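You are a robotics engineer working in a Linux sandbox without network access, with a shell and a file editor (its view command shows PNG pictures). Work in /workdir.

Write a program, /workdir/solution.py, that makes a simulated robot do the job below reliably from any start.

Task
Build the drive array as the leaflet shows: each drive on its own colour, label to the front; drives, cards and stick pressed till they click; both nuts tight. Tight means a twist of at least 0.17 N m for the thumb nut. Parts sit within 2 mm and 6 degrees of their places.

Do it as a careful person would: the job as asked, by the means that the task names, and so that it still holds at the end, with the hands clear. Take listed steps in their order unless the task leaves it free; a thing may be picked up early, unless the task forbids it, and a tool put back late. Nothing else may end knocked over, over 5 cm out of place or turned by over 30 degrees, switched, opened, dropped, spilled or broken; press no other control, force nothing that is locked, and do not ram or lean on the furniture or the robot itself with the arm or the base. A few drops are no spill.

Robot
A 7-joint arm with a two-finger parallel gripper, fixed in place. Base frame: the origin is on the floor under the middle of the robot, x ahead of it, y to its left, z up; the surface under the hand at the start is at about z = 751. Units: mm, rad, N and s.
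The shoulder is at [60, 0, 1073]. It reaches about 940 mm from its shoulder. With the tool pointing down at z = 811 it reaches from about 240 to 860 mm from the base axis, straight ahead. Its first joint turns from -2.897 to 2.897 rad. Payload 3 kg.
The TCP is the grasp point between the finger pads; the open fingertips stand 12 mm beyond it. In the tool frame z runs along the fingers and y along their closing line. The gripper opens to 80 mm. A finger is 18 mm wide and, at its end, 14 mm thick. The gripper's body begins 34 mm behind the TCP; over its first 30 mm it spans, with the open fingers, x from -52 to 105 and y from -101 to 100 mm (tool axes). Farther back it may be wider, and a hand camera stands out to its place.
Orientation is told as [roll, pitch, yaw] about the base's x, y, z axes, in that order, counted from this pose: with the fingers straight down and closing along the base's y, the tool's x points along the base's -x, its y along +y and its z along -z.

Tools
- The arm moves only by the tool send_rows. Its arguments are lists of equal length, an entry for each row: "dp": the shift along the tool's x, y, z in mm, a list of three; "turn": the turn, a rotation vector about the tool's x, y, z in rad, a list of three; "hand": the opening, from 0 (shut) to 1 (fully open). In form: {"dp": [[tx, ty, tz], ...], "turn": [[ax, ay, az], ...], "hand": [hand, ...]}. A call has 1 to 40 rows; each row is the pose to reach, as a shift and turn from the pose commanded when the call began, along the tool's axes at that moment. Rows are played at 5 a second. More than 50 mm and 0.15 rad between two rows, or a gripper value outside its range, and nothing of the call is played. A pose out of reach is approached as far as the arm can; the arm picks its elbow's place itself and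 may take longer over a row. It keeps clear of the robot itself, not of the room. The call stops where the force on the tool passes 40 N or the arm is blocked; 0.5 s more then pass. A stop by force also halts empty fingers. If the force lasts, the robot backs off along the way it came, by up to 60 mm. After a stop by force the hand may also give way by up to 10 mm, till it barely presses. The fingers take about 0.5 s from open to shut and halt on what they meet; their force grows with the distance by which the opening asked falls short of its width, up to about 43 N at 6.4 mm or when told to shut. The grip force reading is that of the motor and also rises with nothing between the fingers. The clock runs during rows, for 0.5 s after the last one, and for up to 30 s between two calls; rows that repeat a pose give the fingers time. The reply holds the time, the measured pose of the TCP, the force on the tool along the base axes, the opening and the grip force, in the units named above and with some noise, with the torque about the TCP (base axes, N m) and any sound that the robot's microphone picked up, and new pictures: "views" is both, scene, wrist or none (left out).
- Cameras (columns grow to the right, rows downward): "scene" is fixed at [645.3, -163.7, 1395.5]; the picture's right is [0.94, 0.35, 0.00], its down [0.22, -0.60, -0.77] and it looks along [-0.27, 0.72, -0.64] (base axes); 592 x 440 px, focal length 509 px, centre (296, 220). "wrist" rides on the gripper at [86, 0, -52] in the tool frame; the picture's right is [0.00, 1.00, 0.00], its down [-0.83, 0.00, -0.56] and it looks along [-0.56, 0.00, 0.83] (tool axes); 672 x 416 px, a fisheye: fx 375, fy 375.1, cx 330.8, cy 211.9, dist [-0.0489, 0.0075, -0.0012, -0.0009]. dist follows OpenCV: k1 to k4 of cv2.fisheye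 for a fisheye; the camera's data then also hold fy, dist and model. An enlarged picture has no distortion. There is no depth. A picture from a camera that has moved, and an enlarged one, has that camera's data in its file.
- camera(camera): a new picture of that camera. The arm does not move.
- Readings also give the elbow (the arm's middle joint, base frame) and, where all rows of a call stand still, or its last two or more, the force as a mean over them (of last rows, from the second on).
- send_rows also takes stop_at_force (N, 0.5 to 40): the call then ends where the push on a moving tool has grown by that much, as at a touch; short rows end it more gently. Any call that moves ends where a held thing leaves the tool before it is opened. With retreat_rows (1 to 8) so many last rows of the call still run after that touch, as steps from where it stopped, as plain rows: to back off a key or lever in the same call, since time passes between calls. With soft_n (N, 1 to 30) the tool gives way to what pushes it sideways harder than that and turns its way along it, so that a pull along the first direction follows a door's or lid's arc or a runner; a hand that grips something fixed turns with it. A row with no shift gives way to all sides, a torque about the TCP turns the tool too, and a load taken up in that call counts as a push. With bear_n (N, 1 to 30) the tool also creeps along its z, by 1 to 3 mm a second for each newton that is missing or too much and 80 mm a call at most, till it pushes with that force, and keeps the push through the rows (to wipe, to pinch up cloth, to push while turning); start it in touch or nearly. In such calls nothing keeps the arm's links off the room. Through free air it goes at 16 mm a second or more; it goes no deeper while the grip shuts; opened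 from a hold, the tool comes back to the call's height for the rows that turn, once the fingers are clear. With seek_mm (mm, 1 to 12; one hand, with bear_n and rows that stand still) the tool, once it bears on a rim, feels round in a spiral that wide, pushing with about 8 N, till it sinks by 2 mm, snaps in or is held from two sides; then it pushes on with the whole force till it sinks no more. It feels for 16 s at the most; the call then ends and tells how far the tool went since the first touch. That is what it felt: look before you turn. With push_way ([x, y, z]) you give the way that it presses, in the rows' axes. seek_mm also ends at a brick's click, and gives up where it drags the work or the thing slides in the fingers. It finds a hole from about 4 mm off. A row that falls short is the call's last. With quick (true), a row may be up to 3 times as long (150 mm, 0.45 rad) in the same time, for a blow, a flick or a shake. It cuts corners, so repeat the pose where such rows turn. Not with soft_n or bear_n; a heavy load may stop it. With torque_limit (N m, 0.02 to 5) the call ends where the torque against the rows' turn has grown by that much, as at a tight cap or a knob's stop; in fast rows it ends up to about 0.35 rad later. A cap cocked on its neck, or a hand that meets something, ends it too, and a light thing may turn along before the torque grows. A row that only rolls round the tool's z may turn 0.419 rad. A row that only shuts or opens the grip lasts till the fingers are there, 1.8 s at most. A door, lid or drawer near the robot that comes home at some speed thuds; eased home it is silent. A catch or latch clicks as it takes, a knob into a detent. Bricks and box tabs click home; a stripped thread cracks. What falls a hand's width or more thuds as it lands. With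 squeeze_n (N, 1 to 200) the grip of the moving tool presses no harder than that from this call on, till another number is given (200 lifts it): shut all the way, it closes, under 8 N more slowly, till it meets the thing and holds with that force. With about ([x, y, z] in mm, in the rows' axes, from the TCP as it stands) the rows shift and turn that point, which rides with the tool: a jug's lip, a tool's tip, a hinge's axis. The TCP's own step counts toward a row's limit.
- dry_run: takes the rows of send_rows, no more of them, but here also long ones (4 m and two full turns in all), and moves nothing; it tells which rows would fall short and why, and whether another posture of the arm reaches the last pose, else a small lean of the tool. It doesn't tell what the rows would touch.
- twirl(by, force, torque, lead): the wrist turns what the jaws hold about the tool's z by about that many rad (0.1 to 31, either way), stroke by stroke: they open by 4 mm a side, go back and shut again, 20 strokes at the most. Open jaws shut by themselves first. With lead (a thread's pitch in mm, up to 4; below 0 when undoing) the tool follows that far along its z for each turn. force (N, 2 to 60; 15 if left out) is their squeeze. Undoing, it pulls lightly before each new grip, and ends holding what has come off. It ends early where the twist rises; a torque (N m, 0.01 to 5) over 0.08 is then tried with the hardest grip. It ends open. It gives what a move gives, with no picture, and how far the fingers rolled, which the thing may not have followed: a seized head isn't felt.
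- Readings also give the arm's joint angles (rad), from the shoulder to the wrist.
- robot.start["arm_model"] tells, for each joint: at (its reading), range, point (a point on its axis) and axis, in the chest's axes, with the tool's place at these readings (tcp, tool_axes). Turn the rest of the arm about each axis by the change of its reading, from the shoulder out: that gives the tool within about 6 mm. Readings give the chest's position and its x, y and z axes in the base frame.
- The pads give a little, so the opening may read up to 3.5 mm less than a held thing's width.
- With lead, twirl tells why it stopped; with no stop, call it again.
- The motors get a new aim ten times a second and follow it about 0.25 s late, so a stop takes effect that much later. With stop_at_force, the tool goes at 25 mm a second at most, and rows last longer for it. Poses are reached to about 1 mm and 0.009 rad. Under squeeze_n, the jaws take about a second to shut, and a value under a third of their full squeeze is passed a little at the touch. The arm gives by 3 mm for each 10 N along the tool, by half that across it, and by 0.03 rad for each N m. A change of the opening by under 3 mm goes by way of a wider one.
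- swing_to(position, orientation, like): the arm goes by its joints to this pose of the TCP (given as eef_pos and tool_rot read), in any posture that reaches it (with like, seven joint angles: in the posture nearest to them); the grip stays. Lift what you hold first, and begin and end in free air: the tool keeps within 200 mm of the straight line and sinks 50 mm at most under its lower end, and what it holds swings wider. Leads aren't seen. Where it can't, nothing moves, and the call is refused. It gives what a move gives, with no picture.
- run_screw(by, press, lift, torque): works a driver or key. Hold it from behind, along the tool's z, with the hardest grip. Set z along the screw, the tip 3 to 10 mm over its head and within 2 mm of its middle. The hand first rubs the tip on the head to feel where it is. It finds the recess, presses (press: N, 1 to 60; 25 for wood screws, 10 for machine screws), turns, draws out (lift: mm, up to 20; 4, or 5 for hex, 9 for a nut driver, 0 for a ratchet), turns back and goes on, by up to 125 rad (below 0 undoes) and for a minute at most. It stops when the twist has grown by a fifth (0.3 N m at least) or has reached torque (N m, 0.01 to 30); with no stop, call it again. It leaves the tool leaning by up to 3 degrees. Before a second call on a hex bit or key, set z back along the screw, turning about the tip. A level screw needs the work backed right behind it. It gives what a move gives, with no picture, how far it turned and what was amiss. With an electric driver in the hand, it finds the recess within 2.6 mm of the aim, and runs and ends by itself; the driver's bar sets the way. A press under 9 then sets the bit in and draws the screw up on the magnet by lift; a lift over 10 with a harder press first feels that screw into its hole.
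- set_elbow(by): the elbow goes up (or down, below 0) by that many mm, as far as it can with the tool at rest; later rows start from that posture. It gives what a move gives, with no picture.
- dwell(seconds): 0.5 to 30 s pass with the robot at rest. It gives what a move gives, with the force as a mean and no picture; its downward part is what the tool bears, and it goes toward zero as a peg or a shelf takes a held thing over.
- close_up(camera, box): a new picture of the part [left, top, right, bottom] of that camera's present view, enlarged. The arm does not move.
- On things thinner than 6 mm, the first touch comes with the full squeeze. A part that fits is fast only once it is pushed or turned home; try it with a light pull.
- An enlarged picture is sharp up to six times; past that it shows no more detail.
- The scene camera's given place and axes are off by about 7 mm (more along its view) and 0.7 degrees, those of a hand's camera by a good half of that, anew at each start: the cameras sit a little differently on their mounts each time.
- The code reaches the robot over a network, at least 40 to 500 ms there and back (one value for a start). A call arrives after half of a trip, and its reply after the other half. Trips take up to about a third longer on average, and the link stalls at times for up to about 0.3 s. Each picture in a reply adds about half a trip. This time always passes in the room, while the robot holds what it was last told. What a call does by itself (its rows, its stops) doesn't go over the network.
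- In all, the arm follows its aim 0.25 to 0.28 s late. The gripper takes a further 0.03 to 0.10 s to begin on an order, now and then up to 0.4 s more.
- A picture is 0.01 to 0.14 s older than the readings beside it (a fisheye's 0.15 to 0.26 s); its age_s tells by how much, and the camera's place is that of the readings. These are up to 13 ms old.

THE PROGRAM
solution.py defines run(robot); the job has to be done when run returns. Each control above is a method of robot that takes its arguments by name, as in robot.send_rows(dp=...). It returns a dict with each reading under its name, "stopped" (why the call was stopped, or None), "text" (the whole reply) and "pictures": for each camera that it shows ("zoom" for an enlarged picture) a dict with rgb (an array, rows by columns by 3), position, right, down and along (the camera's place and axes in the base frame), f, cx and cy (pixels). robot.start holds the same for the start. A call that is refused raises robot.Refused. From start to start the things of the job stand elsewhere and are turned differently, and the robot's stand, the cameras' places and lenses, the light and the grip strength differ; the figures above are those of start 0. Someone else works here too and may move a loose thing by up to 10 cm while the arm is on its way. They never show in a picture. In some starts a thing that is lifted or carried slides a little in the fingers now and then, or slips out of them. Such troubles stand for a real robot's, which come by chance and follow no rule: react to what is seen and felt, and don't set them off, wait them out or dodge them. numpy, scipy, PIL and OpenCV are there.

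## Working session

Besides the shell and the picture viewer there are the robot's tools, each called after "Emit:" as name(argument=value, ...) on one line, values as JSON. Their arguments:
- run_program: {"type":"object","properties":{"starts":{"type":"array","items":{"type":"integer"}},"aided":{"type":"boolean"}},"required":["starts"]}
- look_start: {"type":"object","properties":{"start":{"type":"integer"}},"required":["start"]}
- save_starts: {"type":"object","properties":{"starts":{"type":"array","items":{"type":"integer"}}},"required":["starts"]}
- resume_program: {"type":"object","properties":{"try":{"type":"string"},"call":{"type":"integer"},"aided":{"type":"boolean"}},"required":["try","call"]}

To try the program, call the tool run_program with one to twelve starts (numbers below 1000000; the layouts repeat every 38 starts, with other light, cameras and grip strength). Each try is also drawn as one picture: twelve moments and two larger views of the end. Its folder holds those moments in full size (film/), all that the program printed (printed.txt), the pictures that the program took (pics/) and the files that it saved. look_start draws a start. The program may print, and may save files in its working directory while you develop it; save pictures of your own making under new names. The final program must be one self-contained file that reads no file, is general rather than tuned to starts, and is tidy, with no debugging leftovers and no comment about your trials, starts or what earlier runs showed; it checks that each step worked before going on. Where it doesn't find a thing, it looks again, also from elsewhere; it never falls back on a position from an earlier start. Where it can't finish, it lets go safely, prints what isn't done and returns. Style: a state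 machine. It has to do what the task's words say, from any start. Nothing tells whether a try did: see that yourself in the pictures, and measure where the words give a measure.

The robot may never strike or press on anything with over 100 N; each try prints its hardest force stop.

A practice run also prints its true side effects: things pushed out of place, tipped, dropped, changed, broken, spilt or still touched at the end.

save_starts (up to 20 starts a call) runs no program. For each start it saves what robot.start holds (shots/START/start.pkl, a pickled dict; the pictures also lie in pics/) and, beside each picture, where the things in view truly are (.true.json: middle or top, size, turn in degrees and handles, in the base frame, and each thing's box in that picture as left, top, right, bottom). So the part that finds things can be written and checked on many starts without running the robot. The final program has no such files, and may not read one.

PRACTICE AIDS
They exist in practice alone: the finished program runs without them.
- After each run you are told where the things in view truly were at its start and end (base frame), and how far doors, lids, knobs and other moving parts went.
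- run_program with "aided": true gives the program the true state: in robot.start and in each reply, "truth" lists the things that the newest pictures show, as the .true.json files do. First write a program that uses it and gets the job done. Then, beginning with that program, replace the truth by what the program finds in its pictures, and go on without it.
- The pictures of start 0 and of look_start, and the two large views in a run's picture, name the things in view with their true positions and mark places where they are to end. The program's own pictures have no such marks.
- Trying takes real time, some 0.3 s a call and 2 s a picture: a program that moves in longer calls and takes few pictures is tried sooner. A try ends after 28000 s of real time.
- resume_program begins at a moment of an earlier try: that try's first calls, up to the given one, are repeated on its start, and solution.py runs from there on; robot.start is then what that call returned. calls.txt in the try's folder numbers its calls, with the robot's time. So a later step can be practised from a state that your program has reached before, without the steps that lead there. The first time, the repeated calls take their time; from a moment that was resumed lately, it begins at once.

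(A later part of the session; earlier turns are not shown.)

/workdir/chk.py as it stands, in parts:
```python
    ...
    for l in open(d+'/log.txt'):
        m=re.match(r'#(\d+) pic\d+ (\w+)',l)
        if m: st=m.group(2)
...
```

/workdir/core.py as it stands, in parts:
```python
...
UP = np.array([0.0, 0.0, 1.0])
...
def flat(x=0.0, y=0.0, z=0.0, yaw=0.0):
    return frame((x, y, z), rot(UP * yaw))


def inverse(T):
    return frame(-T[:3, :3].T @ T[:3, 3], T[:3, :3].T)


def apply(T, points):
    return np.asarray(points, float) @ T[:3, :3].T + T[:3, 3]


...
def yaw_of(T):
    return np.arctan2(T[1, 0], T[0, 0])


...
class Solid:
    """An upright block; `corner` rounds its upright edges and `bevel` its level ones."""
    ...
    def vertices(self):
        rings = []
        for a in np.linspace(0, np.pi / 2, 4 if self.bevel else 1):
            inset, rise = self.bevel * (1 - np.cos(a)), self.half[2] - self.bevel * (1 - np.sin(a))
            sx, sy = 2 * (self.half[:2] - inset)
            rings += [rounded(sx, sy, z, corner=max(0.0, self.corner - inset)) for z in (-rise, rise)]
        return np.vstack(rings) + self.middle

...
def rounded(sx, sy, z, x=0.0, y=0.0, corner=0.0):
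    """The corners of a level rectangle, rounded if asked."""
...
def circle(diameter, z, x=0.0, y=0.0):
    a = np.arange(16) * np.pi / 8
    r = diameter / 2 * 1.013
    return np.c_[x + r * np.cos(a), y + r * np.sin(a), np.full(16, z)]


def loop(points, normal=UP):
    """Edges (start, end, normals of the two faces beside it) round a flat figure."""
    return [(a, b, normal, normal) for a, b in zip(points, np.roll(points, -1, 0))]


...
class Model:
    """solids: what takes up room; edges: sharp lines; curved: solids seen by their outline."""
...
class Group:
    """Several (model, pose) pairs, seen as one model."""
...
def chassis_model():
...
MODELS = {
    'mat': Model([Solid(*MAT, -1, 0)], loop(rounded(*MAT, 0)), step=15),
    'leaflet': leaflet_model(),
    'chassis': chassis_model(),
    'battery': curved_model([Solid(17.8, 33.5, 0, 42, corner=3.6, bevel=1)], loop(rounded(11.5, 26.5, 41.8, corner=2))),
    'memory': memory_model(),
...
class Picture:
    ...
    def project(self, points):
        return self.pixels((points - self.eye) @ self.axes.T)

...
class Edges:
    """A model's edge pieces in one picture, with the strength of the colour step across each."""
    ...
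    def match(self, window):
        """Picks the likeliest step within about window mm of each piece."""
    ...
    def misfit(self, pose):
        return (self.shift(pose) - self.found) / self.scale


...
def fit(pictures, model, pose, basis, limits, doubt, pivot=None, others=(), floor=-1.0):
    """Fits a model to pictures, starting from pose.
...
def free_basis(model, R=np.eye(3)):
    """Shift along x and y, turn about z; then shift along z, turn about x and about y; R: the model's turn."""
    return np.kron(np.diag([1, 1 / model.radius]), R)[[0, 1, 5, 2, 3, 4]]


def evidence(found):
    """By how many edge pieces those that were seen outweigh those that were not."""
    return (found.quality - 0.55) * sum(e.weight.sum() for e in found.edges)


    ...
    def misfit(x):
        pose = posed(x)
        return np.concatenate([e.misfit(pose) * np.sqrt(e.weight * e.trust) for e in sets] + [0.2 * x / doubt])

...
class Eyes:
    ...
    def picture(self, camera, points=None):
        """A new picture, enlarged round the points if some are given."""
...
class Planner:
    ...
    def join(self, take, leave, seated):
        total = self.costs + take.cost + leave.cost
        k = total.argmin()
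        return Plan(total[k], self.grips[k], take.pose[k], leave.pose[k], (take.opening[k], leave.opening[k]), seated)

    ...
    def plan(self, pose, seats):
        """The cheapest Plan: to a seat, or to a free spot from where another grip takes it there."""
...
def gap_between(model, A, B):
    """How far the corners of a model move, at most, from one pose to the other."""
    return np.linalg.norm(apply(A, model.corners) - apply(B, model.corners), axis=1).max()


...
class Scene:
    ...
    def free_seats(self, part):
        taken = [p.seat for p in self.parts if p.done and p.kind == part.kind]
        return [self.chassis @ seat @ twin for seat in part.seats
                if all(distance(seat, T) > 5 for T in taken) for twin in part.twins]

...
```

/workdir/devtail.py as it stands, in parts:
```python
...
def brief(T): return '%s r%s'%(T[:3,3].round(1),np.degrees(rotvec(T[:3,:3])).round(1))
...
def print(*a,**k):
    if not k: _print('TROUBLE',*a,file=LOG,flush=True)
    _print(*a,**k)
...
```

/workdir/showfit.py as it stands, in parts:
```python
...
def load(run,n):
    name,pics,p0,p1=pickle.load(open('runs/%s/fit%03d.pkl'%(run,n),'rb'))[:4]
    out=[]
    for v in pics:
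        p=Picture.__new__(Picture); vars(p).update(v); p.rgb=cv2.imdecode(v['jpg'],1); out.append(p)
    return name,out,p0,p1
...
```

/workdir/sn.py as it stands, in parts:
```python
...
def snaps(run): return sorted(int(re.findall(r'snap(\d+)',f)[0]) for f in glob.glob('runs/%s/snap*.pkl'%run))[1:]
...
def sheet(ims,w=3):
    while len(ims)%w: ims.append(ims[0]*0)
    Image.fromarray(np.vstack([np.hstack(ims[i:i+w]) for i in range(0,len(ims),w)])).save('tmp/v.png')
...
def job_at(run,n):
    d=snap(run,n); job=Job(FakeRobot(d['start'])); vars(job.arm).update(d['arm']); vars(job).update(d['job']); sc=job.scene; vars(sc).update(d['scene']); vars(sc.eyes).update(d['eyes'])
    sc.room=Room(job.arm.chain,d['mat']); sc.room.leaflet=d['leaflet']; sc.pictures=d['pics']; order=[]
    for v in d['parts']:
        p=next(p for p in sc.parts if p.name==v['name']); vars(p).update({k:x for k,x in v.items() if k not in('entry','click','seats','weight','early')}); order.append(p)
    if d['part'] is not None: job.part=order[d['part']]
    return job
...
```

View /workdir/tmp/v.png

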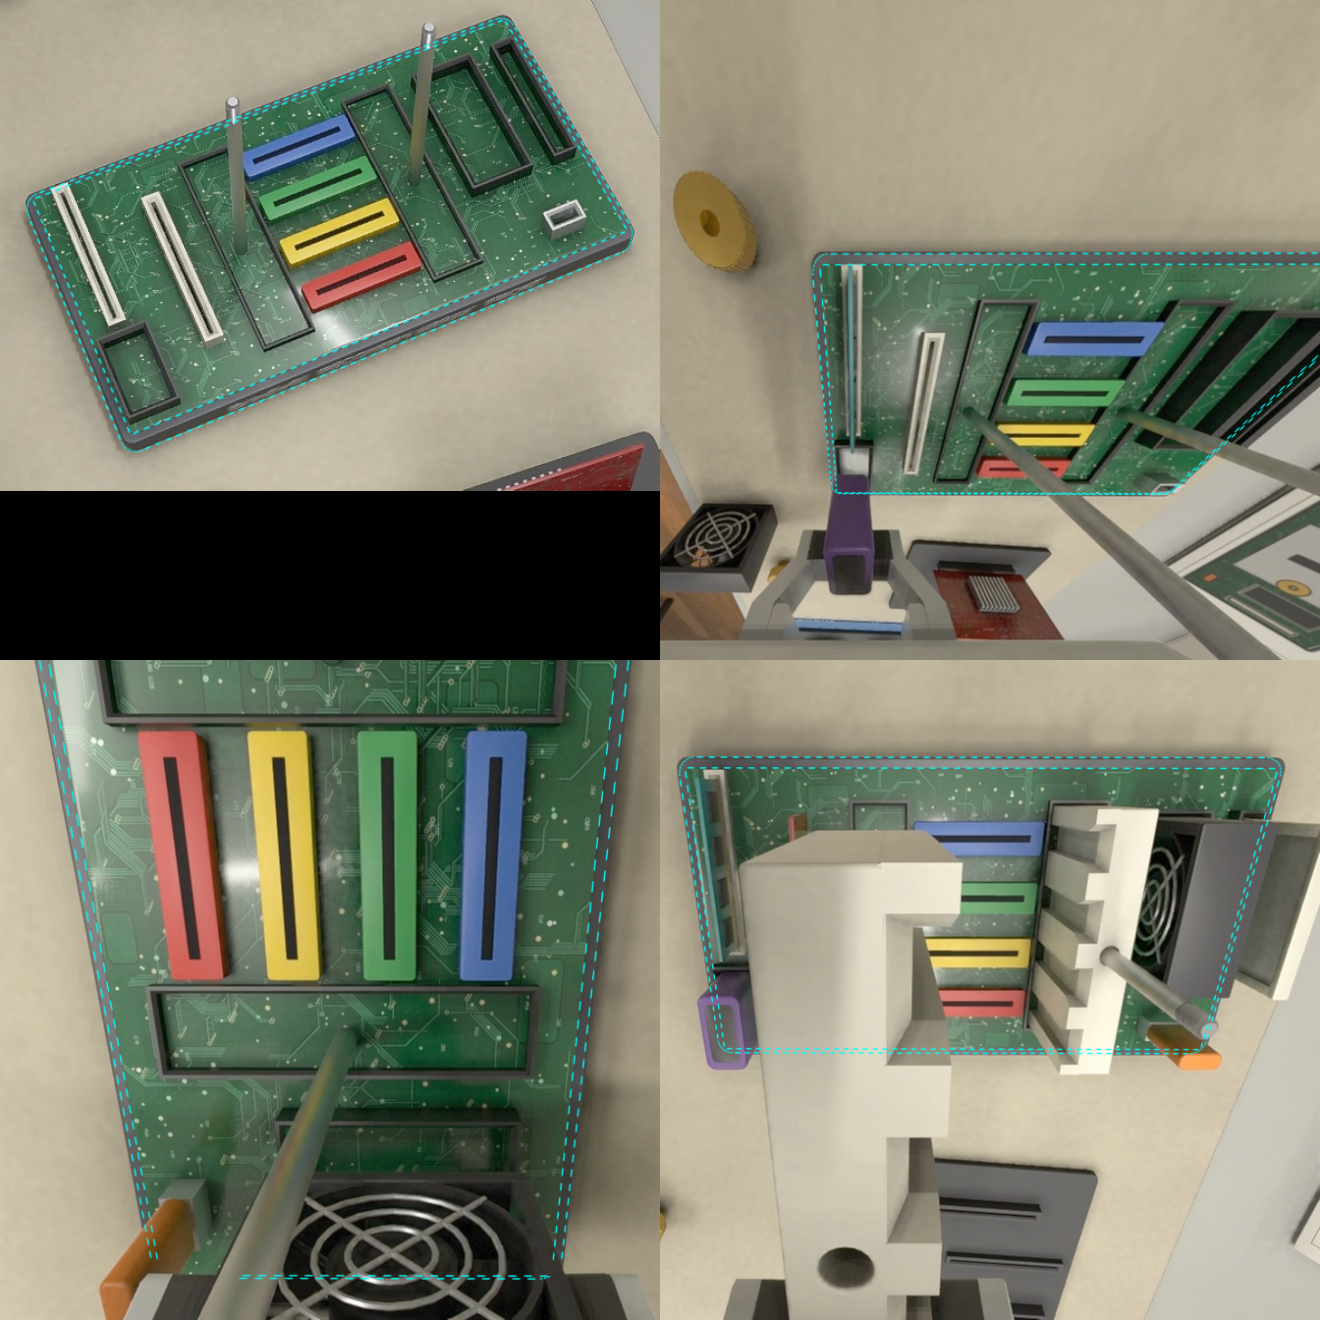

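```bash
cd /workdir && cat > t32.py <<'EOF'
from sn import *
rows=pickle.load(open('tmp/baserows.pkl','rb'))
data=[load(*r) for r in rows]
def mk(v): 
    b=Solid(v[0],v[1],0,v[2],corner=v[3],bevel=v[4]); return Model([b],[],[b],step=9)
def mb(v): return Model([Solid(1,1,0,1)],loop(rounded(v[0],v[1],v[2])),step=9)
def cost(m,show=False):
    R=[];W=[]
    for name,pics,p0,p1 in data:
        e=Edges(pics[0],m,p1,3)
        if not len(e.points): continue
        e.match(1.0); R.append(e.misfit(p1)); W.append(e.trust*e.weight)
    R=np.concatenate(R); W=np.concatenate(W)
    if show: print((W*(np.abs(R)<0.4)).sum()/len(W),np.median(np.abs(R[W>0.3])))
    return -(W/(1+(R/0.3)**2)).sum()/len(W)
def descend(f,v,steps):
    v=np.array(v,float); best=cost(f(v))
    for sc in (1,0.5,0.25):
        for rep in range(2):
            for k in range(len(v)):
                for s in (1,-1):
                    while True:
                        w=v.copy(); w[k]+=s*steps[k]*sc; c=cost(f(w))
                        if c<best: best,v=c,w
                        else: break
        print(v,best)
    cost(f(v),True)
descend(mk,[250,132,12,7,2.5],[0.8,0.8,1,1.5,1])
descend(mb,[242,124,14],[0.8,0.8,0.8])
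EOF
time python3 t32.py
```

```text
[251.6 131.2  12.    8.5   2.5] -0.24673754125579894
[251.2 131.2  13.    8.5   2. ] -0.26351981565931176
[250.6  131.2   14.25   8.88   2.  ] -0.31427171616478333
0.36740699319503717 0.3352382780166194
[242. 124.  14.] -0.3878982642309851
[242.4 124.8  13.6] -0.4384465749959171
[242.6 124.6  13.4] -0.4449003428321711
0.5286496079852634 0.27100225696061037
real	0m7.104s
user	0m7.057s
sys	0m0.240s
```

```bash
cd /workdir && cat > t33.py <<'EOF'
from sn import *
rows=pickle.load(open('tmp/baserows.pkl','rb'))
data=[load(*r) for r in rows]
b=Solid(250,132,0,12,corner=7,bevel=2); m=Model([b],[],[b],step=9)
out=[]
for r,(name,pics,p0,p1) in zip(rows,data):
    p=pics[0]; e=Edges(p,m,p1,5)
    if not len(e.points): continue
    e.match(2.0); res=e.misfit(p1); eye=apply(inverse(p1),p.eye)
    s=''
    for ax,sg in ((0,1),(0,-1),(1,1),(1,-1)):
        lim=[123,64][ax]; k=(sg*e.points[:,ax]>lim)&(np.abs(e.points[:,1-ax])<[55,115][ax])&(e.trust>0.5)
        if k.sum()>4:
            o=np.zeros(3); o[ax]=sg
            way=np.sign(((p.project(apply(p1,e.points[k]+o*0.3-UP*0))-e.pixel[k])*e.normal[k]).sum(1))
            v=eye-e.points[k].mean(0); ang=np.degrees(np.arctan2(v[ax]*sg,v[2]))
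            out.append((ax,sg,ang,np.median(-res[k]*way),np.std(res[k]),r[0][-2:]))
for o in sorted(out,key=lambda o:(o[0],o[2])): print('%d %2d ang %5.0f out %5.2f sd %.2f %s'%o)
EOF
time python3 t33.py
```

```text
0  1 ang   -62 out  3.46 sd 1.91 38
0  1 ang   -58 out  1.06 sd 0.36 46
0  1 ang   -57 out  0.68 sd 0.46 50
0  1 ang   -52 out  0.08 sd 1.79 44
0  1 ang   -52 out -0.28 sd 1.72 43
0  1 ang   -51 out  0.38 sd 1.26 39
0 -1 ang   -49 out -0.24 sd 0.72 43
0 -1 ang   -49 out  1.11 sd 0.69 39
0  1 ang   -43 out -0.24 sd 1.07 46
0 -1 ang   -42 out  0.56 sd 0.73 50
0  1 ang   -38 out -0.59 sd 1.15 38
0 -1 ang   -38 out -0.03 sd 0.67 43
0  1 ang   -37 out -0.24 sd 0.97 39
0 -1 ang   -37 out  1.18 sd 0.59 44
0 -1 ang   -33 out -0.61 sd 1.58 44
0  1 ang   -32 out  1.20 sd 0.12 46
0  1 ang   -31 out  1.37 sd 1.72 44
0  1 ang   -31 out  1.25 sd 0.05 38
0 -1 ang   -30 out  1.75 sd 0.64 38
0 -1 ang   -29 out  1.12 sd 0.56 46
0  1 ang   -28 out  1.25 sd 0.30 43
0  1 ang   -28 out  1.42 sd 0.20 46
0 -1 ang   -27 out -0.70 sd 1.21 43
0 -1 ang   -24 out  0.91 sd 0.05 50
0 -1 ang   -24 out  0.86 sd 0.11 46
0 -1 ang   -21 out  0.78 sd 0.04 39
0  1 ang   -20 out  1.03 sd 1.14 43
0 -1 ang   -20 out  1.46 sd 0.28 43
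0  1 ang   -20 out  0.53 sd 0.04 38
0 -1 ang   -19 out  0.46 sd 0.30 44
0 -1 ang   -18 out  0.76 sd 0.52 38
0 -1 ang   -17 out  0.88 sd 0.99 43
0 -1 ang   -17 out  0.89 sd 0.58 44
0 -1 ang   -17 out  0.81 sd 0.17 46
0  1 ang   -17 out  0.54 sd 1.16 44
0  1 ang   -17 out  0.61 sd 1.17 38
0 -1 ang   -17 out  0.69 sd 0.36 39
0 -1 ang    -9 out  0.54 sd 0.09 38
0  1 ang    -8 out  0.61 sd 0.31 50
0 -1 ang     4 out -0.47 sd 0.03 38
1 -1 ang   -57 out  0.50 sd 1.30 46
1  1 ang   -56 out  1.56 sd 1.43 50
1  1 ang   -45 out  1.28 sd 0.15 43
1 -1 ang   -44 out  1.74 sd 1.35 39
1 -1 ang   -43 out  1.14 sd 0.83 38
1 -1 ang   -42 out -1.10 sd 1.32 43
1  1 ang   -38 out  1.61 sd 0.52 44
1 -1 ang   -37 out  0.14 sd 0.88 43
1  1 ang   -36 out  0.06 sd 0.94 43
1 -1 ang   -36 out -0.00 sd 0.85 46
1  1 ang   -35 out  1.27 sd 0.87 39
1  1 ang   -35 out  1.12 sd 0.36 44
1 -1 ang   -34 out  1.10 sd 0.77 43
1 -1 ang   -33 out  0.91 sd 0.44 39
1 -1 ang   -32 out  1.22 sd 0.07 46
1  1 ang   -31 out  0.94 sd 1.12 50
1  1 ang   -31 out  0.87 sd 0.60 44
1 -1 ang   -28 out  1.07 sd 0.34 38
1  1 ang   -28 out  0.90 sd 0.23 38
1  1 ang   -27 out  0.79 sd 0.52 38
1 -1 ang   -26 out  0.82 sd 0.37 46
1 -1 ang   -25 out  0.99 sd 0.05 39
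1 -1 ang   -23 out  0.80 sd 0.69 38
1  1 ang   -22 out  0.80 sd 0.10 44
1  1 ang   -22 out  0.76 sd 0.04 46
1  1 ang   -21 out  0.81 sd 0.05 43
1  1 ang   -20 out  0.72 sd 0.08 39
1  1 ang   -20 out  0.17 sd 0.05 39
1  1 ang   -18 out  0.46 sd 0.35 38
1 -1 ang   -13 out  0.39 sd 0.03 44
1  1 ang   -10 out  0.76 sd 0.65 38
1 -1 ang    -9 out  0.38 sd 0.07 44
1 -1 ang    -9 out  0.58 sd 0.31 39
1 -1 ang    -8 out  0.37 sd 0.96 43
1 -1 ang    -4 out -0.74 sd 0.59 44
1  1 ang    -3 out  0.31 sd 0.36 38
1  1 ang     0 out  0.07 sd 0.13 46
1 -1 ang     2 out -0.30 sd 0.10 38
1 -1 ang     3 out -0.75 sd 0.11 50
1 -1 ang     5 out -1.01 sd 0.46 44
1  1 ang     7 out -0.49 sd 0.10 39
1  1 ang     7 out -1.59 sd 0.71 43
1  1 ang     8 out -1.49 sd 0.76 46
1  1 ang    10 out -0.23 sd 0.82 43
1 -1 ang    20 out -0.46 sd 0.12 38
1 -1 ang    21 out -0.66 sd 0.11 43
1 -1 ang    23 out -0.35 sd 0.41 50
1  1 ang    23 out -0.50 sd 1.15 46
real	0m0.945s
user	0m0.920s
sys	0m0.175s
```

```bash
cd /workdir && sed -i 's/b=Solid(v\[0\],v\[1\],0,v\[2\],corner=v\[3\],bevel=v\[4\])/b=Solid(v[0],v[1],v[5],v[2],corner=v[3],bevel=v[4])/; s/descend(mk,.*/descend(mk,[250,132,14,7,2,1.5],[0.4,0.4,.6,1.5,.6,.6]); descend(mk,[250,132,14.5,7,3.5,0],[0.4,0.4,.6,1.5,.6,.6])/; s/descend(mb,.*/descend(mb,[242,124,14.4],[0.4,0.4,0.4])/' t32.py && python3 t32.py
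```

```text
[250.  132.   14.    4.    2.    1.5] -0.45036538222396116
[250.   132.    13.4    4.75   1.4    1.8 ] -0.5064002781407466
[250.1  132.    13.25   4.75   1.25   1.8 ] -0.5175154850872443
0.6027241147033343 0.1636678132144639
[250.4 132.4  14.5   4.    3.5   0.6] -0.4666865968766183
[250.6  132.4   14.5    4.75   3.5    0.6 ] -0.4768963935810103
[250.5  132.4   14.5    4.75   3.5    0.45] -0.4785726598204988
0.5503340899983468 0.1881190626534264
[241.6 124.   14.4] -0.39328220297514904
[242.  123.6  14.2] -0.4032172302409466
[242.  123.5  14.2] -0.4067178150990131
0.48840146669916834 0.3203252463792314
```

```bash
cd /workdir && cat > t34.py <<'EOF'
from sn import *
import sys,re
def withbase():
    m=chassis_model(); b=Solid(250,132,1.8,13.25,corner=4.75,bevel=1.25)
    m.solids[0]=b; m.curved.append(b.vertices()); return m
NEW=withbase()
rng=np.random.default_rng(0)
def refit(model,pictures,pose,about,others,reach=3):
    still, moved = (fit(pictures, model, pose, free_basis(model)[:3], limits, doubt, about, others)
                        for limits, doubt in (([], [0.3, 0.3, 0.15]), ([reach, reach, reach / 1.5], [1, 1, 0.5])))
    return (moved if evidence(moved) > max(evidence(still) + 4, 6) else still)
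for s in sys.argv[1:]:
    run='033_start'+s; ss=snaps(run); n=0; state=''; seen=False
    for l in open('runs/%s/log.txt'%run):
        m=re.match(r'#(\d+) pic\d+ (\w+)',l)
        if m: n,state=int(m[1]),m[2]; seen=False
        m=re.match(r'\s+fit (\d+)  chassis',l)
        if m and state=='align' and not seen:
            seen=True
            job=job_at(run,max(k for k in ss if k<=n)); sc=job.scene; part=job.part
            name,pics,p0,p1=load(run,int(m[1]))
            others=sc.others()[1:]+[(part.model,pics[0].carrier@job.held)]
            seat=min(sc.free_seats(part),key=lambda T:gap_between(part.model,T,job.plan.end)); about=apply(inverse(sc.chassis),seat[:3,3])
            out=''
            for model in (MODELS['chassis'],NEW):
                f=refit(model,pics,p0,about,others); d=apply(inverse(p0)@f.pose,about)-about
                errs=[]
                for k in range(3):
                    q=p0@flat(*rng.uniform(-2.2,2.2,2),0,rng.uniform(-.012,.012)); g=refit(model,pics,q,about,others); errs.append(np.linalg.norm(apply(g.pose,about)-apply(f.pose,about)))
                out+=' | q%.2f %-9s d %5.2f %5.2f %5.2f pert %s'%(f.quality,[len(e.points) for e in f.edges],d[0],d[1],np.degrees(yaw_of(inverse(p0)@f.pose)),' '.join('%.1f'%e for e in errs))
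            print(s,m[1].rjust(3),part.kind[:5].ljust(5),out.replace('  ',' '))
EOF
(python3 t34.py 44 49 > tmp/a.txt & python3 t34.py 52 46 > tmp/b.txt; wait); cat tmp/a.txt; tail -32 tmp/b.txt
```

```text
44   6 batte  | q0.99 [139]   d -0.16 -0.46 -0.01 pert 0.0 0.0 0.0 | q1.00 [172]   d -0.17 -0.46 -0.00 pert 0.0 0.0 0.0
44  14 memor  | q0.98 [220]   d -0.07 0.09 0.01 pert 0.0 0.0 0.0 | q0.98 [312]   d -0.08 0.09 0.01 pert 0.0 0.0 0.0
44  22 card   | q0.94 [232]   d -0.09 -0.09 -0.01 pert 0.0 0.3 0.1 | q0.95 [312]   d -0.08 -0.05 -0.03 pert 0.0 0.0 0.0
44  31 filte  | q1.00 [10, 165] d 0.44 0.45 -0.01 pert 0.1 0.1 0.1 | q0.95 [70, 241] d 0.38 0.48 -0.02 pert 0.1 0.0 0.0
44  39 stick  | q0.99 [90]   d -0.00 -0.50 0.03 pert 0.1 0.1 0.1 | q0.94 [170]   d -0.18 -0.50 0.03 pert 0.1 0.0 0.0
44  47 fan    | q0.99 [179]   d -0.16 0.44 -0.01 pert 0.1 0.1 0.2 | q0.99 [220]   d -0.16 0.44 -0.01 pert 0.1 0.0 0.1
44  55 comb   | q0.92 [119]   d 0.12 0.04 -0.03 pert 0.1 0.1 1.1 | q0.93 [196]   d 0.05 -0.01 -0.04 pert 0.0 0.0 0.0
44  63 comb   | q0.97 [91]   d -0.13 -0.12 -0.00 pert 0.3 0.1 0.6 | q0.98 [107]   d -0.17 -0.12 -0.01 pert 0.1 0.0 0.2
44  71 sleev  | q0.97 [225]   d 0.15 -0.01 0.00 pert 0.0 0.0 0.0 | q0.90 [306]   d 0.13 -0.02 -0.00 pert 0.2 0.0 0.0
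44  79 sleev  | q0.97 [178]   d -0.14 0.19 -0.01 pert 0.0 0.3 0.0 | q0.95 [246]   d -0.18 0.16 -0.04 pert 0.0 0.0 0.0
44  87 drive  | q0.99 [84]   d 0.10 -0.01 -0.00 pert 0.0 0.0 0.0 | q1.00 [139]   d 0.11 -0.02 0.00 pert 0.0 0.0 0.0
44  95 drive  | q0.86 [71]   d 0.02 -0.23 -0.01 pert 2.1 1.4 0.1 | q0.91 [123]   d 0.02 -0.15 -0.00 pert 0.0 0.0 0.0
44 103 drive  | q0.95 [53, 53] d 0.18 0.14 -0.02 pert 0.0 0.0 0.0 | q0.96 [107, 121] d 0.15 -0.00 -0.04 pert 0.0 0.0 0.0
44 112 drive  | q0.94 [51, 44] d -0.05 0.05 0.02 pert 0.1 0.0 0.1 | q0.97 [62, 106] d -0.10 0.13 -0.01 pert 0.0 0.0 0.0
44 120 plate  | q0.68 [13, 18] d 0.12 -0.00 0.01 pert 2.3 1.6 1.6 | q0.92 [58, 83] d 0.07 0.06 -0.04 pert 0.0 0.0 0.0
44 128 nut    | q0.87 [24, 18] d -0.07 -0.04 0.01 pert 0.4 0.0 1.8 | q0.97 [70, 83] d -0.13 -0.05 0.02 pert 0.0 0.0 0.0
44 137 nut    | q0.45 [21, 18] d 0.03 0.06 -0.00 pert 1.4 1.8 0.4 | q0.81 [76, 83] d -0.13 0.05 -0.03 pert 1.7 1.2 1.6
44 146 nut    | q0.55 [18, 17] d -0.04 0.15 -0.01 pert 1.6 1.7 1.2 | q0.27 [74, 81] d -0.06 0.46 -0.04 pert 1.6 1.9 1.1
49   6 memor  | q0.96 [89]   d 0.18 0.75 0.02 pert 0.2 0.1 0.2 | q0.92 [115]   d 0.19 0.70 0.02 pert 0.0 0.1 0.0
49  14 batte  | q0.96 [202]   d -0.34 -0.74 -0.05 pert 0.6 0.5 0.5 | q0.87 [269]   d -0.48 -0.86 -0.06 pert 0.1 0.2 0.2
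49  22 card   | q0.88 [208]   d 0.36 -0.60 0.32 pert 0.0 0.5 0.1 | q0.84 [282]   d 0.51 -0.41 0.21 pert 0.3 0.0 0.3
49  30 filte  | q0.78 [10, 16] d 0.02 0.07 -0.02 pert 0.8 0.8 0.8 | q0.95 [61, 72] d -0.10 -0.37 -0.19 pert 0.1 0.1 0.1
49  38 stick  | q0.92 [91]   d 0.15 -0.39 0.01 pert 0.3 0.3 0.3 | q0.88 [164]   d -0.11 -0.51 0.04 pert 0.2 0.2 0.2
49  46 fan    | q0.98 [136]   d -0.51 0.03 -0.01 pert 0.1 2.5 0.1 | q0.95 [162]   d -0.51 0.04 -0.01 pert 0.1 0.3 0.2
49  54 comb   | q0.96 [241]   d -0.12 0.32 -0.01 pert 0.0 0.2 0.0 | q0.96 [270]   d -0.13 0.36 0.01 pert 0.0 0.0 0.0
49  59 comb   | q0.95 [241]   d -0.52 0.11 0.02 pert 0.0 0.1 0.0 | q0.94 [269]   d -0.53 0.14 0.03 pert 0.0 0.2 0.0
49  67 comb   | q0.87 [88]   d 0.42 0.18 -0.31 pert 0.6 0.1 0.0 | q0.86 [157]   d 0.23 -0.22 -0.06 pert 0.0 0.1 0.0
49  75 sleev  | q0.95 [198]   d -0.13 0.50 0.01 pert 0.1 0.2 0.1 | q0.95 [223]   d -0.14 0.52 0.00 pert 0.0 0.0 0.0
49  83 sleev  | q0.97 [178]   d 0.53 -0.82 0.01 pert 0.1 0.2 0.4 | q0.97 [247]   d 0.55 -0.64 -0.04 pert 0.1 0.1 0.1
49  91 drive  | q0.98 [125]   d 0.31 0.35 -0.01 pert 0.1 0.0 0.1 | q0.96 [181]   d 0.26 0.21 -0.02 pert 0.0 0.0 0.0
49 100 drive  | q0.95 [62]   d -0.18 0.33 -0.01 pert 0.0 0.2 0.2 | q0.96 [115]   d -0.19 0.13 -0.02 pert 0.0 0.0 0.0
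49 108 drive  | q0.88 [44, 61] d -0.21 -0.25 -0.01 pert 0.1 0.1 0.0 | q0.96 [92, 125] d -0.31 -0.40 -0.04 pert 0.2 0.2 0.3
49 116 drive  | q0.90 [45, 34] d -0.01 0.00 0.01 pert 0.1 0.3 1.7 | q0.93 [98, 99] d -0.35 -0.14 -0.02 pert 0.1 0.1 0.1
49 124 plate  | q0.85 [23, 17] d 0.12 -0.08 -0.02 pert 0.3 1.4 2.3 | q0.94 [72, 81] d 0.00 -0.17 -0.04 pert 0.0 0.4 0.4
49 132 nut    | q0.82 [44, 23] d -0.37 0.06 -0.02 pert 2.3 2.1 2.1 | q0.93 [92, 87] d -0.45 0.12 -0.09 pert 0.0 0.0 0.0
49 141 nut    | q0.38 [21, 21] d 0.10 -0.36 -0.01 pert 2.1 1.7 0.1 | q0.82 [74, 80] d -0.22 0.27 0.00 pert 0.4 0.0 0.4
49 150 nut    | q0.46 [21, 21] d 0.04 -0.14 -0.01 pert 0.8 1.2 1.9 | q0.37 [74, 81] d -0.04 0.24 -0.00 pert 2.8 3.0 2.3
49 157 nut    | q0.50 [21, 21] d 0.03 -0.16 -0.00 pert 1.3 2.1 3.2 | q0.37 [77, 84] d 0.07 -0.15 -0.02 pert 2.3 2.2 1.6
49 164 nut    | q0.49 [21, 21] d 0.02 -0.10 -0.00 pert 2.4 2.3 1.9 | q0.37 [77, 82] d -0.13 0.08 -0.04 pert 2.2 1.2 3.0
52  76 sleev  | q0.96 [32, 86] d -0.00 -0.14 -0.01 pert 0.1 0.0 0.0 | q0.96 [36, 152] d -0.13 -0.14 -0.03 pert 0.1 0.1 0.1
52  84 drive  | q0.96 [146]   d -0.08 0.17 -0.00 pert 0.0 0.0 0.0 | q0.97 [199]   d -0.08 0.16 -0.04 pert 0.0 0.0 0.0
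52  92 drive  | q0.83 [71]   d -0.25 0.05 -0.02 pert 2.2 0.0 0.0 | q0.90 [122]   d -0.26 0.10 -0.02 pert 0.0 0.0 0.0
52 100 drive  | q0.91 [52, 50] d 0.32 -0.17 -0.02 pert 0.0 0.0 0.2 | q0.96 [108, 112] d 0.25 -0.01 -0.03 pert 0.0 0.0 0.0
52 109 drive  | q0.90 [45, 34] d 0.08 -0.09 -0.00 pert 0.3 0.2 0.2 | q0.94 [51, 96] d 0.04 -0.10 0.00 pert 0.0 0.0 0.0
52 117 plate  | q0.49 [1, 20]  d 0.03 -0.17 -0.00 pert 1.9 1.4 2.7 | q0.94 [43, 82] d -0.31 0.11 -0.04 pert 0.0 0.0 0.0
52 126 plate  | q0.41 [1, 21]  d 0.01 -0.04 -0.01 pert 2.5 1.7 1.6 | q0.33 [44, 83] d -0.10 -0.03 -0.01 pert 4.5 0.8 1.5
52 133 plate  | q0.37 [21]   d 0.00 -0.02 -0.00 pert 1.9 1.7 1.6 | q0.72 [37, 73] d -0.27 3.12 -0.12 pert 4.9 4.8 4.1
52 142 plate  | q0.37 [21]   d 0.01 0.06 -0.00 pert 1.8 1.8 0.5 | q0.30 [39, 83] d -0.11 0.09 -0.00 pert 2.2 5.4 1.1
52 151 plate  | q0.37 [21]   d 0.01 0.06 -0.00 pert 1.2 1.5 1.2 | q0.36 [37, 80] d -0.15 0.15 -0.01 pert 0.8 2.0 0.8
52 164 nut    | q0.66 [57, 20] d 1.03 0.11 -0.56 pert 0.3 0.5 1.5 | q0.35 [123, 83] d -0.01 0.06 -0.02 pert 2.9 1.2 2.4
52 173 nut    | q0.38 [56, 20] d 0.29 -0.01 -0.01 pert 1.0 2.3 1.9 | q0.37 [122, 82] d 0.19 0.03 -0.00 pert 1.6 1.9 1.2
52 182 nut    | q0.36 [57, 20] d 0.19 0.07 -0.00 pert 1.1 2.0 1.9 | q0.38 [121, 83] d 0.14 0.02 -0.03 pert 1.8 1.8 1.8
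52 191 nut    | q0.35 [57, 21] d -0.01 0.02 -0.00 pert 0.1 2.9 2.3 | q0.38 [123, 83] d -0.12 0.06 0.01 pert 1.3 1.9 2.3
52 200 nut    | q0.40 [56, 21] d 0.18 -0.04 -0.00 pert 1.9 1.8 2.9 | q0.39 [121, 83] d 0.18 0.02 -0.00 pert 2.3 1.7 2.6
46   6 memor  | q0.99 [73]   d 0.18 0.27 0.01 pert 0.1 0.1 0.1 | q0.96 [154]   d 0.19 0.29 0.01 pert 0.0 0.0 0.2
46  14 batte  | q0.98 [238]   d -0.35 0.20 -0.05 pert 0.1 0.2 0.2 | q0.99 [323]   d -0.39 0.27 -0.08 pert 0.0 0.0 0.0
46  22 card   | q0.98 [215]   d 0.27 -0.15 0.01 pert 0.0 0.1 0.0 | q0.94 [287]   d 0.26 -0.15 0.02 pert 0.0 0.0 0.0
46  35 stick  | q0.97 [160]   d -0.25 -0.22 -0.03 pert 0.3 0.2 0.1 | q0.99 [206]   d -0.25 -0.30 -0.06 pert 0.4 0.1 0.1
46  66 filte  | q0.98 [2, 195] d 0.08 -0.29 0.03 pert 0.2 0.5 0.3 | q0.99 [19, 274] d 0.10 -0.28 0.03 pert 0.0 0.0 0.0
46  74 fan    | q1.00 [136]   d -0.00 0.25 0.00 pert 0.1 0.1 0.1 | q1.00 [160]   d -0.01 0.25 0.00 pert 0.0 0.1 0.0
46  87 comb   | q0.98 [131]   d -0.01 -0.42 0.01 pert 0.0 0.0 0.0 | q0.98 [185]   d 0.02 -0.41 0.00 pert 0.0 0.0 0.0
46  95 comb   | q0.96 [82]   d -0.02 0.22 -0.01 pert 0.0 0.0 0.0 | q0.98 [133]   d -0.09 0.26 -0.03 pert 0.0 0.0 0.0
46 103 sleev  | q0.92 [229]   d -0.04 0.03 -0.01 pert 0.0 0.0 0.0 | q0.95 [309]   d -0.09 0.07 -0.04 pert 0.0 0.1 0.0
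46 111 sleev  | q0.98 [121]   d 0.14 -0.10 0.01 pert 0.0 0.2 0.0 | q0.99 [205]   d 0.22 -0.10 0.00 pert 0.0 0.0 0.0
46 119 drive  | q0.99 [136]   d 0.06 0.28 -0.00 pert 0.0 0.0 0.0 | q0.87 [188]   d 0.17 0.28 0.51 pert 0.1 0.1 0.0
46 127 drive  | q1.00 [62]   d -0.04 -0.02 -0.01 pert 1.7 0.1 1.7 | q0.98 [113]   d -0.03 0.06 -0.01 pert 0.0 0.0 0.0
46 135 drive  | q0.89 [45, 46] d -0.08 0.28 0.02 pert 0.2 0.2 1.9 | q0.94 [93, 108] d -0.08 0.22 -0.02 pert 0.0 0.0 0.0
46 143 drive  | q0.82 [43, 45] d 0.04 -0.14 0.01 pert 0.1 0.0 0.0 | q0.88 [47, 109] d 0.03 -0.35 -0.03 pert 0.0 0.0 0.1
46 151 plate  | q0.83 [23, 45] d -0.06 -0.07 0.01 pert 0.7 2.2 0.0 | q0.77 [73, 105] d -0.06 -0.85 -0.12 pert 0.0 0.0 0.0
46 159 nut    | q0.83 [56, 45] d 0.02 0.07 -0.01 pert 2.5 2.6 1.9 | q0.92 [120, 105] d 0.02 0.02 -0.06 pert 0.0 0.0 0.0
46 169 nut    | q0.87 [10, 36] d 0.85 1.70 -0.63 pert 2.5 1.7 0.4 | q0.85 [28, 93] d -0.87 -0.40 -0.57 pert 0.0 2.4 0.0
```

```bash
cd /workdir && cat > t35.py <<'EOF'
exec(open('t34.py').read().split('for s in sys.argv')[0])
def ctx(run,num):
    ss=snaps(run); n=0
    for l in open('runs/%s/log.txt'%run):
        m=re.match(r'#(\d+) pic\d+ (\w+)',l)
        if m: n=int(m[1])
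        if re.match(r'\s+fit %d '%num,l): break
    job=job_at(run,max(k for k in ss if k<=n)); sc=job.scene; part=job.part
    name,pics,p0,p1=load(run,num)
    others=sc.others()[1:]+[(part.model,pics[0].carrier@job.held)]
    seat=min(sc.free_seats(part),key=lambda T:gap_between(part.model,T,job.plan.end)); about=apply(inverse(sc.chassis),seat[:3,3])
    return pics,p0,others,about
def draw(f,size=660):
    out=[]
    for e in f.edges:
        im=np.uint8(255*(e.picture.rgb/255.)**0.7).copy(); r=e.misfit(f.pose)
        for px,rr,t in zip(e.pixel,r,e.trust):
            cv2.circle(im,tuple(np.int32(px*16)),28,(0,255,255) if t>0.3 and abs(rr)<0.5 else (255,0,255) if t>0.3 else (255,0,0),-1,cv2.LINE_AA,4)
        s=size/max(im.shape[:2]); im=cv2.resize(im,None,fx=s,fy=s,interpolation=cv2.INTER_AREA)
        o=np.zeros((size,size,3),np.uint8); o[:im.shape[0],:im.shape[1]]=im; out.append(o)
    return out
if __name__=='__main__':
  ims=[]
  for run,num in (('033_start46',119),('033_start46',151),('033_start44',137)):
    pics,p0,others,about=ctx(run,num)
    for limits,doubt in (([], [0.3, 0.3, 0.15]), ([3,3,2], [1, 1, 0.5])):
        f=fit(pics,NEW,p0,free_basis(NEW)[:3],limits,doubt,about,others); print(num,round(f.quality,2),round(evidence(f)),brief(inverse(p0)@f.pose))
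    if num!=119: ims+=draw(f)
  sheet(ims,2)
EOF
python3 t35.py
```

```text
119 0.84 48 [0.1 0.3 0. ] r[ 0. -0. -0.]
119 0.87 52 [0.3 0.3 0. ] r[ 0.  -0.   0.5]
151 0.72 24 [-0.  -0.3  0. ] r[ 0.  0. -0.]
151 0.77 31 [-0.1 -0.8  0. ] r[-0.   0.  -0.1]
137 0.81 33 [-0.1  0.1  0. ] r[-0.  0. -0.]
137 0.78 24 [-0.3  1.5  0. ] r[0.  0.  0.3]
```

View /workdir/tmp/v.png

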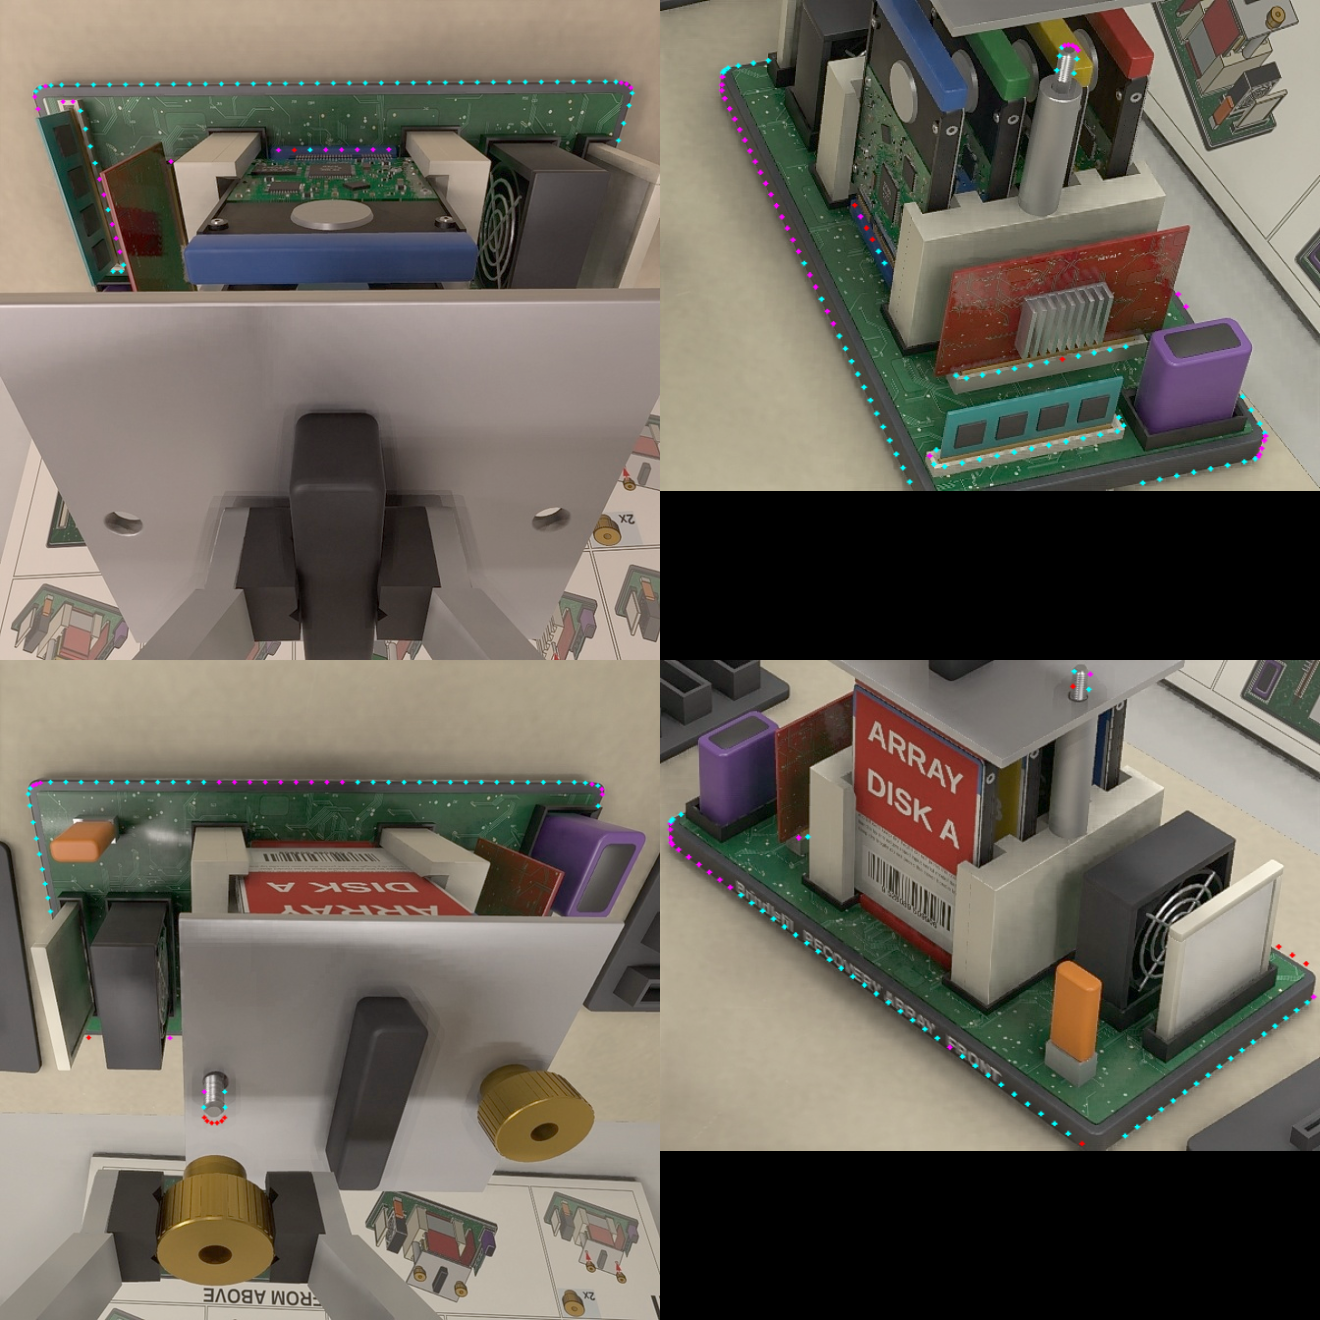

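```bash
cd /workdir && cat > t36.py <<'EOF'
exec(open('t34.py').read().split('for s in sys.argv')[0])
OLD=MODELS['chassis']
def farside():
    m=withbase(); base=m.seen_edges
    def seen(eye):
        p,s=base(eye); k=p[:,2]>9; return p[k],s[k]
    m.seen_edges=seen; return m
FAR=farside()
for s in sys.argv[1:]:
    run='033_start'+s; ss=snaps(run); n=0; state=''; seen=False; bad=False
    for l in open('runs/%s/log.txt'%run):
        if 'chassis is not where' in l: break
        m=re.match(r'#(\d+) pic\d+ (\w+)',l)
        if m: n,state=int(m[1]),m[2]; seen=False
        m=re.match(r'\s+fit (\d+)  chassis',l)
        if m and state=='align' and not seen:
            seen=True
            job=job_at(run,max(k for k in ss if k<=n)); sc=job.scene; part=job.part
            if part.step<8: continue
            name,pics,p0,p1=load(run,int(m[1]))
            load_=[(part.model,pics[0].carrier@job.held)]
            loose=[(p.model,p.pose) for p in sc.parts if not p.done and p.pose is not None]+load_
            done=[(p.model,p.seat) for p in sc.parts if p.done]
            seat=min(sc.free_seats(part),key=lambda T:gap_between(part.model,T,job.plan.end)); about=apply(inverse(sc.chassis),seat[:3,3])
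            out=''
            for model,others in ((FAR,sc.others()[1:]+load_),(Group([(FAR,np.eye(4))]+done),loose),(Group([(NEW,np.eye(4))]+done),loose)):
                rng=np.random.default_rng(int(m[1]))
                f=refit(model,pics,p0,about,others); d=apply(inverse(p0)@f.pose,about)-about
                errs=[]
                for k in range(3):
                    q=p0@flat(*rng.uniform(-2.2,2.2,2),0,rng.uniform(-.012,.012)); g=refit(model,pics,q,about,others); errs.append(np.linalg.norm(apply(g.pose,about)-apply(f.pose,about)))
                out+='| q%.2f %3d %4.1f %4.1f %4.1f p%.1f '%(f.quality,sum(len(e.points) for e in f.edges),d[0],d[1],np.degrees(yaw_of(inverse(p0)@f.pose)),max(errs))
            print(s,m[1].rjust(3),part.kind[:5].ljust(5),out)
EOF
(time python3 t36.py 44 49 38 > tmp/a.txt & python3 t36.py 52 46 50 > tmp/b.txt; wait); cat tmp/a.txt tmp/b.txt
```

```text
44  87 drive | q1.00 139  0.1 -0.0  0.0 p0.0 | q0.73 511 -0.3 -0.0  0.0 p0.4 | q0.73 511 -0.3 -0.0  0.0 p0.4 
44  95 drive | q0.89  84  0.0 -0.2 -0.0 p0.0 | q0.64 609 -0.0 -0.2 -0.0 p0.0 | q0.66 648 -0.0 -0.1 -0.0 p0.0 
44 103 drive | q0.94 135  0.2  0.1 -0.0 p0.0 | q0.70 1366  0.0  0.2 -0.1 p0.0 | q0.73 1459  0.1  0.2 -0.1 p0.0 
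44 112 drive | q0.91 115 -0.1  0.0  0.0 p0.0 | q0.72 1352 -0.1  0.1  0.0 p0.0 | q0.73 1408 -0.1  0.1  0.0 p0.0 
44 120 plate | q0.87  85  0.1  0.1 -0.0 p0.1 | q0.67 899  0.2  0.1 -0.0 p0.4 | q0.67 955  0.1  0.1 -0.0 p0.5 
44 128 nut   | q0.95  98 -0.2 -0.1 -0.0 p0.0 | q0.67 953 -0.2 -0.1  0.0 p0.0 | q0.70 1007 -0.2 -0.1  0.0 p0.0 
44 137 nut   | q0.66  65 -0.2  0.1 -0.0 p2.0 | q0.61 1075 -0.5 -0.1 -0.1 p0.2 | q0.65 1170 -0.5 -0.0 -0.1 p0.2 
49  91 drive | q0.98 144  0.3  0.3 -0.0 p0.1 | q0.75 786  0.2  0.5 -0.1 p0.1 | q0.73 820  0.2  0.3 -0.1 p0.1 
49 100 drive | q0.96  75 -0.2  0.3  0.0 p0.0 | q0.75 586 -0.3  0.2 -0.1 p0.0 | q0.77 625 -0.3  0.1 -0.1 p0.0 
49 108 drive | q0.95 165 -0.2 -0.4 -0.0 p0.0 | q0.78 1405 -0.3 -0.3 -0.1 p0.0 | q0.79 1457 -0.3 -0.3 -0.1 p0.0 
49 116 drive | q0.92 144 -0.1 -0.1 -0.0 p0.0 | q0.77 1183 -0.1 -0.1 -0.0 p0.0 | q0.78 1235 -0.2 -0.1 -0.1 p0.0 
49 124 plate | q0.80  64  0.1 -0.1 -0.0 p0.1 | q0.72 1016 -0.1  0.1 -0.2 p0.0 | q0.74 1105 -0.2 -0.0 -0.2 p0.0 
49 132 nut   | q0.91 124 -0.4  0.2 -0.0 p0.1 | q0.67 1005 -0.4  0.2 -0.1 p0.0 | q0.69 1057 -0.4  0.2 -0.2 p0.0 
49 141 nut   | q0.74  73 -0.0 -1.0  0.6 p3.0 | q0.70 998  0.4 -0.4 -0.1 p0.1 | q0.66 1087  0.4 -0.3 -0.1 p0.1 
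38 106 drive | q0.97 165  0.1  0.3  0.0 p0.0 | q0.82 827  0.1  0.3  0.0 p0.0 | q0.82 866  0.1  0.3  0.0 p0.0 
38 114 drive | q0.99  75 -0.5 -0.1 -0.0 p0.1 | q0.70 627 -0.5 -0.1 -0.0 p0.1 | q0.73 666 -0.5 -0.1 -0.0 p0.1 
38 122 drive | q0.88 191  0.3 -0.0 -0.0 p0.0 | q0.69 1471  0.1  0.0 -0.1 p0.1 | q0.69 1561  0.2 -0.0  0.0 p0.0 
38 131 drive | q0.92 170 -0.1  0.3  0.1 p0.0 | q0.75 1355 -0.4  0.1 -0.0 p0.2 | q0.74 1408 -0.4  0.1  0.0 p0.1 
38 139 plate | q0.87  98  0.3  0.1  0.0 p0.1 | q0.71 1116 -0.1 -0.1 -0.1 p0.0 | q0.71 1206 -0.1 -0.1 -0.1 p0.1 
38 147 nut   | q0.84 147  0.1 -0.0 -0.0 p0.0 | q0.64 1223  0.1 -0.1 -0.1 p0.1 | q0.67 1313  0.2 -0.1  0.0 p0.0 
38 156 nut   | q0.80  97 -0.5  0.4 -0.0 p0.0 | q0.63 1199 -0.6 -0.2 -0.3 p0.6 | q0.64 1291 -0.0  0.1 -0.1 p1.1 
52  84 drive | q0.96 160 -0.1  0.2 -0.0 p0.0 | q0.76 818 -0.1  0.2 -0.0 p0.2 | q0.77 857 -0.1  0.2 -0.0 p0.0 
52  92 drive | q0.84  83 -0.3  0.0 -0.0 p0.0 | q0.64 595 -0.3  0.0 -0.1 p0.0 | q0.67 634 -0.2  0.1 -0.0 p0.0 
52 100 drive | q0.93 130  0.3 -0.2 -0.0 p0.0 | q0.71 1367  0.2 -0.1 -0.0 p0.0 | q0.74 1455  0.2 -0.0 -0.0 p0.0 
52 109 drive | q0.91  93  0.1 -0.1  0.0 p0.6 | q0.69 1256  0.1 -0.0  0.0 p0.0 | q0.71 1307  0.1 -0.0  0.0 p0.0 
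52 117 plate | q0.90  74 -0.1  0.1 -0.1 p0.2 | q0.80 734  0.0  0.1 -0.0 p0.0 | q0.82 785 -0.0  0.1 -0.0 p0.0 
46 119 drive | q0.99 150  0.1  0.3 -0.0 p0.0 | q0.81 804  0.0  0.3 -0.0 p0.0 | q0.78 842  0.0  0.3 -0.0 p0.0 
46 127 drive | q1.00  74 -0.0 -0.0 -0.0 p0.0 | q0.70 592 -0.0 -0.0 -0.0 p0.0 | q0.73 631 -0.0  0.0 -0.0 p0.0 
46 135 drive | q0.91 155 -0.1  0.2 -0.0 p0.0 | q0.76 1374 -0.2  0.1 -0.0 p0.0 | q0.75 1419 -0.2 -0.0 -0.0 p0.0 
46 143 drive | q0.86 110  0.0 -0.2  0.0 p0.0 | q0.74 1331 -0.1 -0.4 -0.1 p0.0 | q0.76 1377 -0.1 -0.4 -0.1 p0.0 
46 151 plate | q0.85  95 -0.1 -0.1  0.0 p0.1 | q0.75 1062 -0.2 -0.4 -0.1 p0.0 | q0.74 1145 -0.2 -0.3 -0.1 p0.0 
46 159 nut   | q0.87 142  0.0  0.0 -0.0 p0.0 | q0.66 1153 -0.0 -0.0 -0.1 p0.1 | q0.70 1237 -0.0 -0.0 -0.1 p0.1 
46 169 nut   | q0.74  67  0.8  2.5  0.4 p4.5 | q0.70 1167 -0.9 -0.3 -0.5 p0.1 | q0.70 1211 -0.8 -0.4 -0.6 p0.0 
50  86 drive | q0.96 160 -0.3  0.1 -0.0 p0.0 | q0.80 812 -0.4  0.1 -0.0 p0.0 | q0.81 850 -0.4  0.0 -0.0 p0.0 
50  94 drive | q0.97  74  0.2 -0.2  0.0 p0.0 | q0.77 596  0.2 -0.2  0.0 p0.0 | q0.79 635  0.2 -0.1 -0.0 p0.0 
50 102 drive | q0.99 172 -0.2  0.3 -0.0 p0.1 | q0.82 1447 -0.3  0.3 -0.0 p0.0 | q0.82 1504 -0.3  0.3 -0.0 p0.0 
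50 110 drive | q0.93 108 -0.1  0.0  0.0 p0.0 | q0.76 1289 -0.1 -0.0  0.0 p0.0 | q0.77 1346 -0.1  0.0  0.0 p0.0 
50 118 plate | q0.85  74  0.1 -0.4  0.0 p0.2 | q0.77 1087  0.2 -0.4 -0.1 p0.0 | q0.77 1183  0.1 -0.4 -0.1 p0.1 
50 126 nut   | q0.83 117 -0.2 -0.5 -0.0 p0.1 | q0.74 1174 -0.2 -0.4 -0.1 p0.0 | q0.76 1268 -0.1 -0.5 -0.1 p0.0 
50 135 nut   | q0.78  72  0.4 -0.3  0.0 p1.4 | q0.72 1084  0.0 -0.4  0.1 p0.1 | q0.75 1171 -0.0 -0.3  0.0 p0.0 
real	2m15.798s
user	2m15.097s
sys	0m2.940s
```

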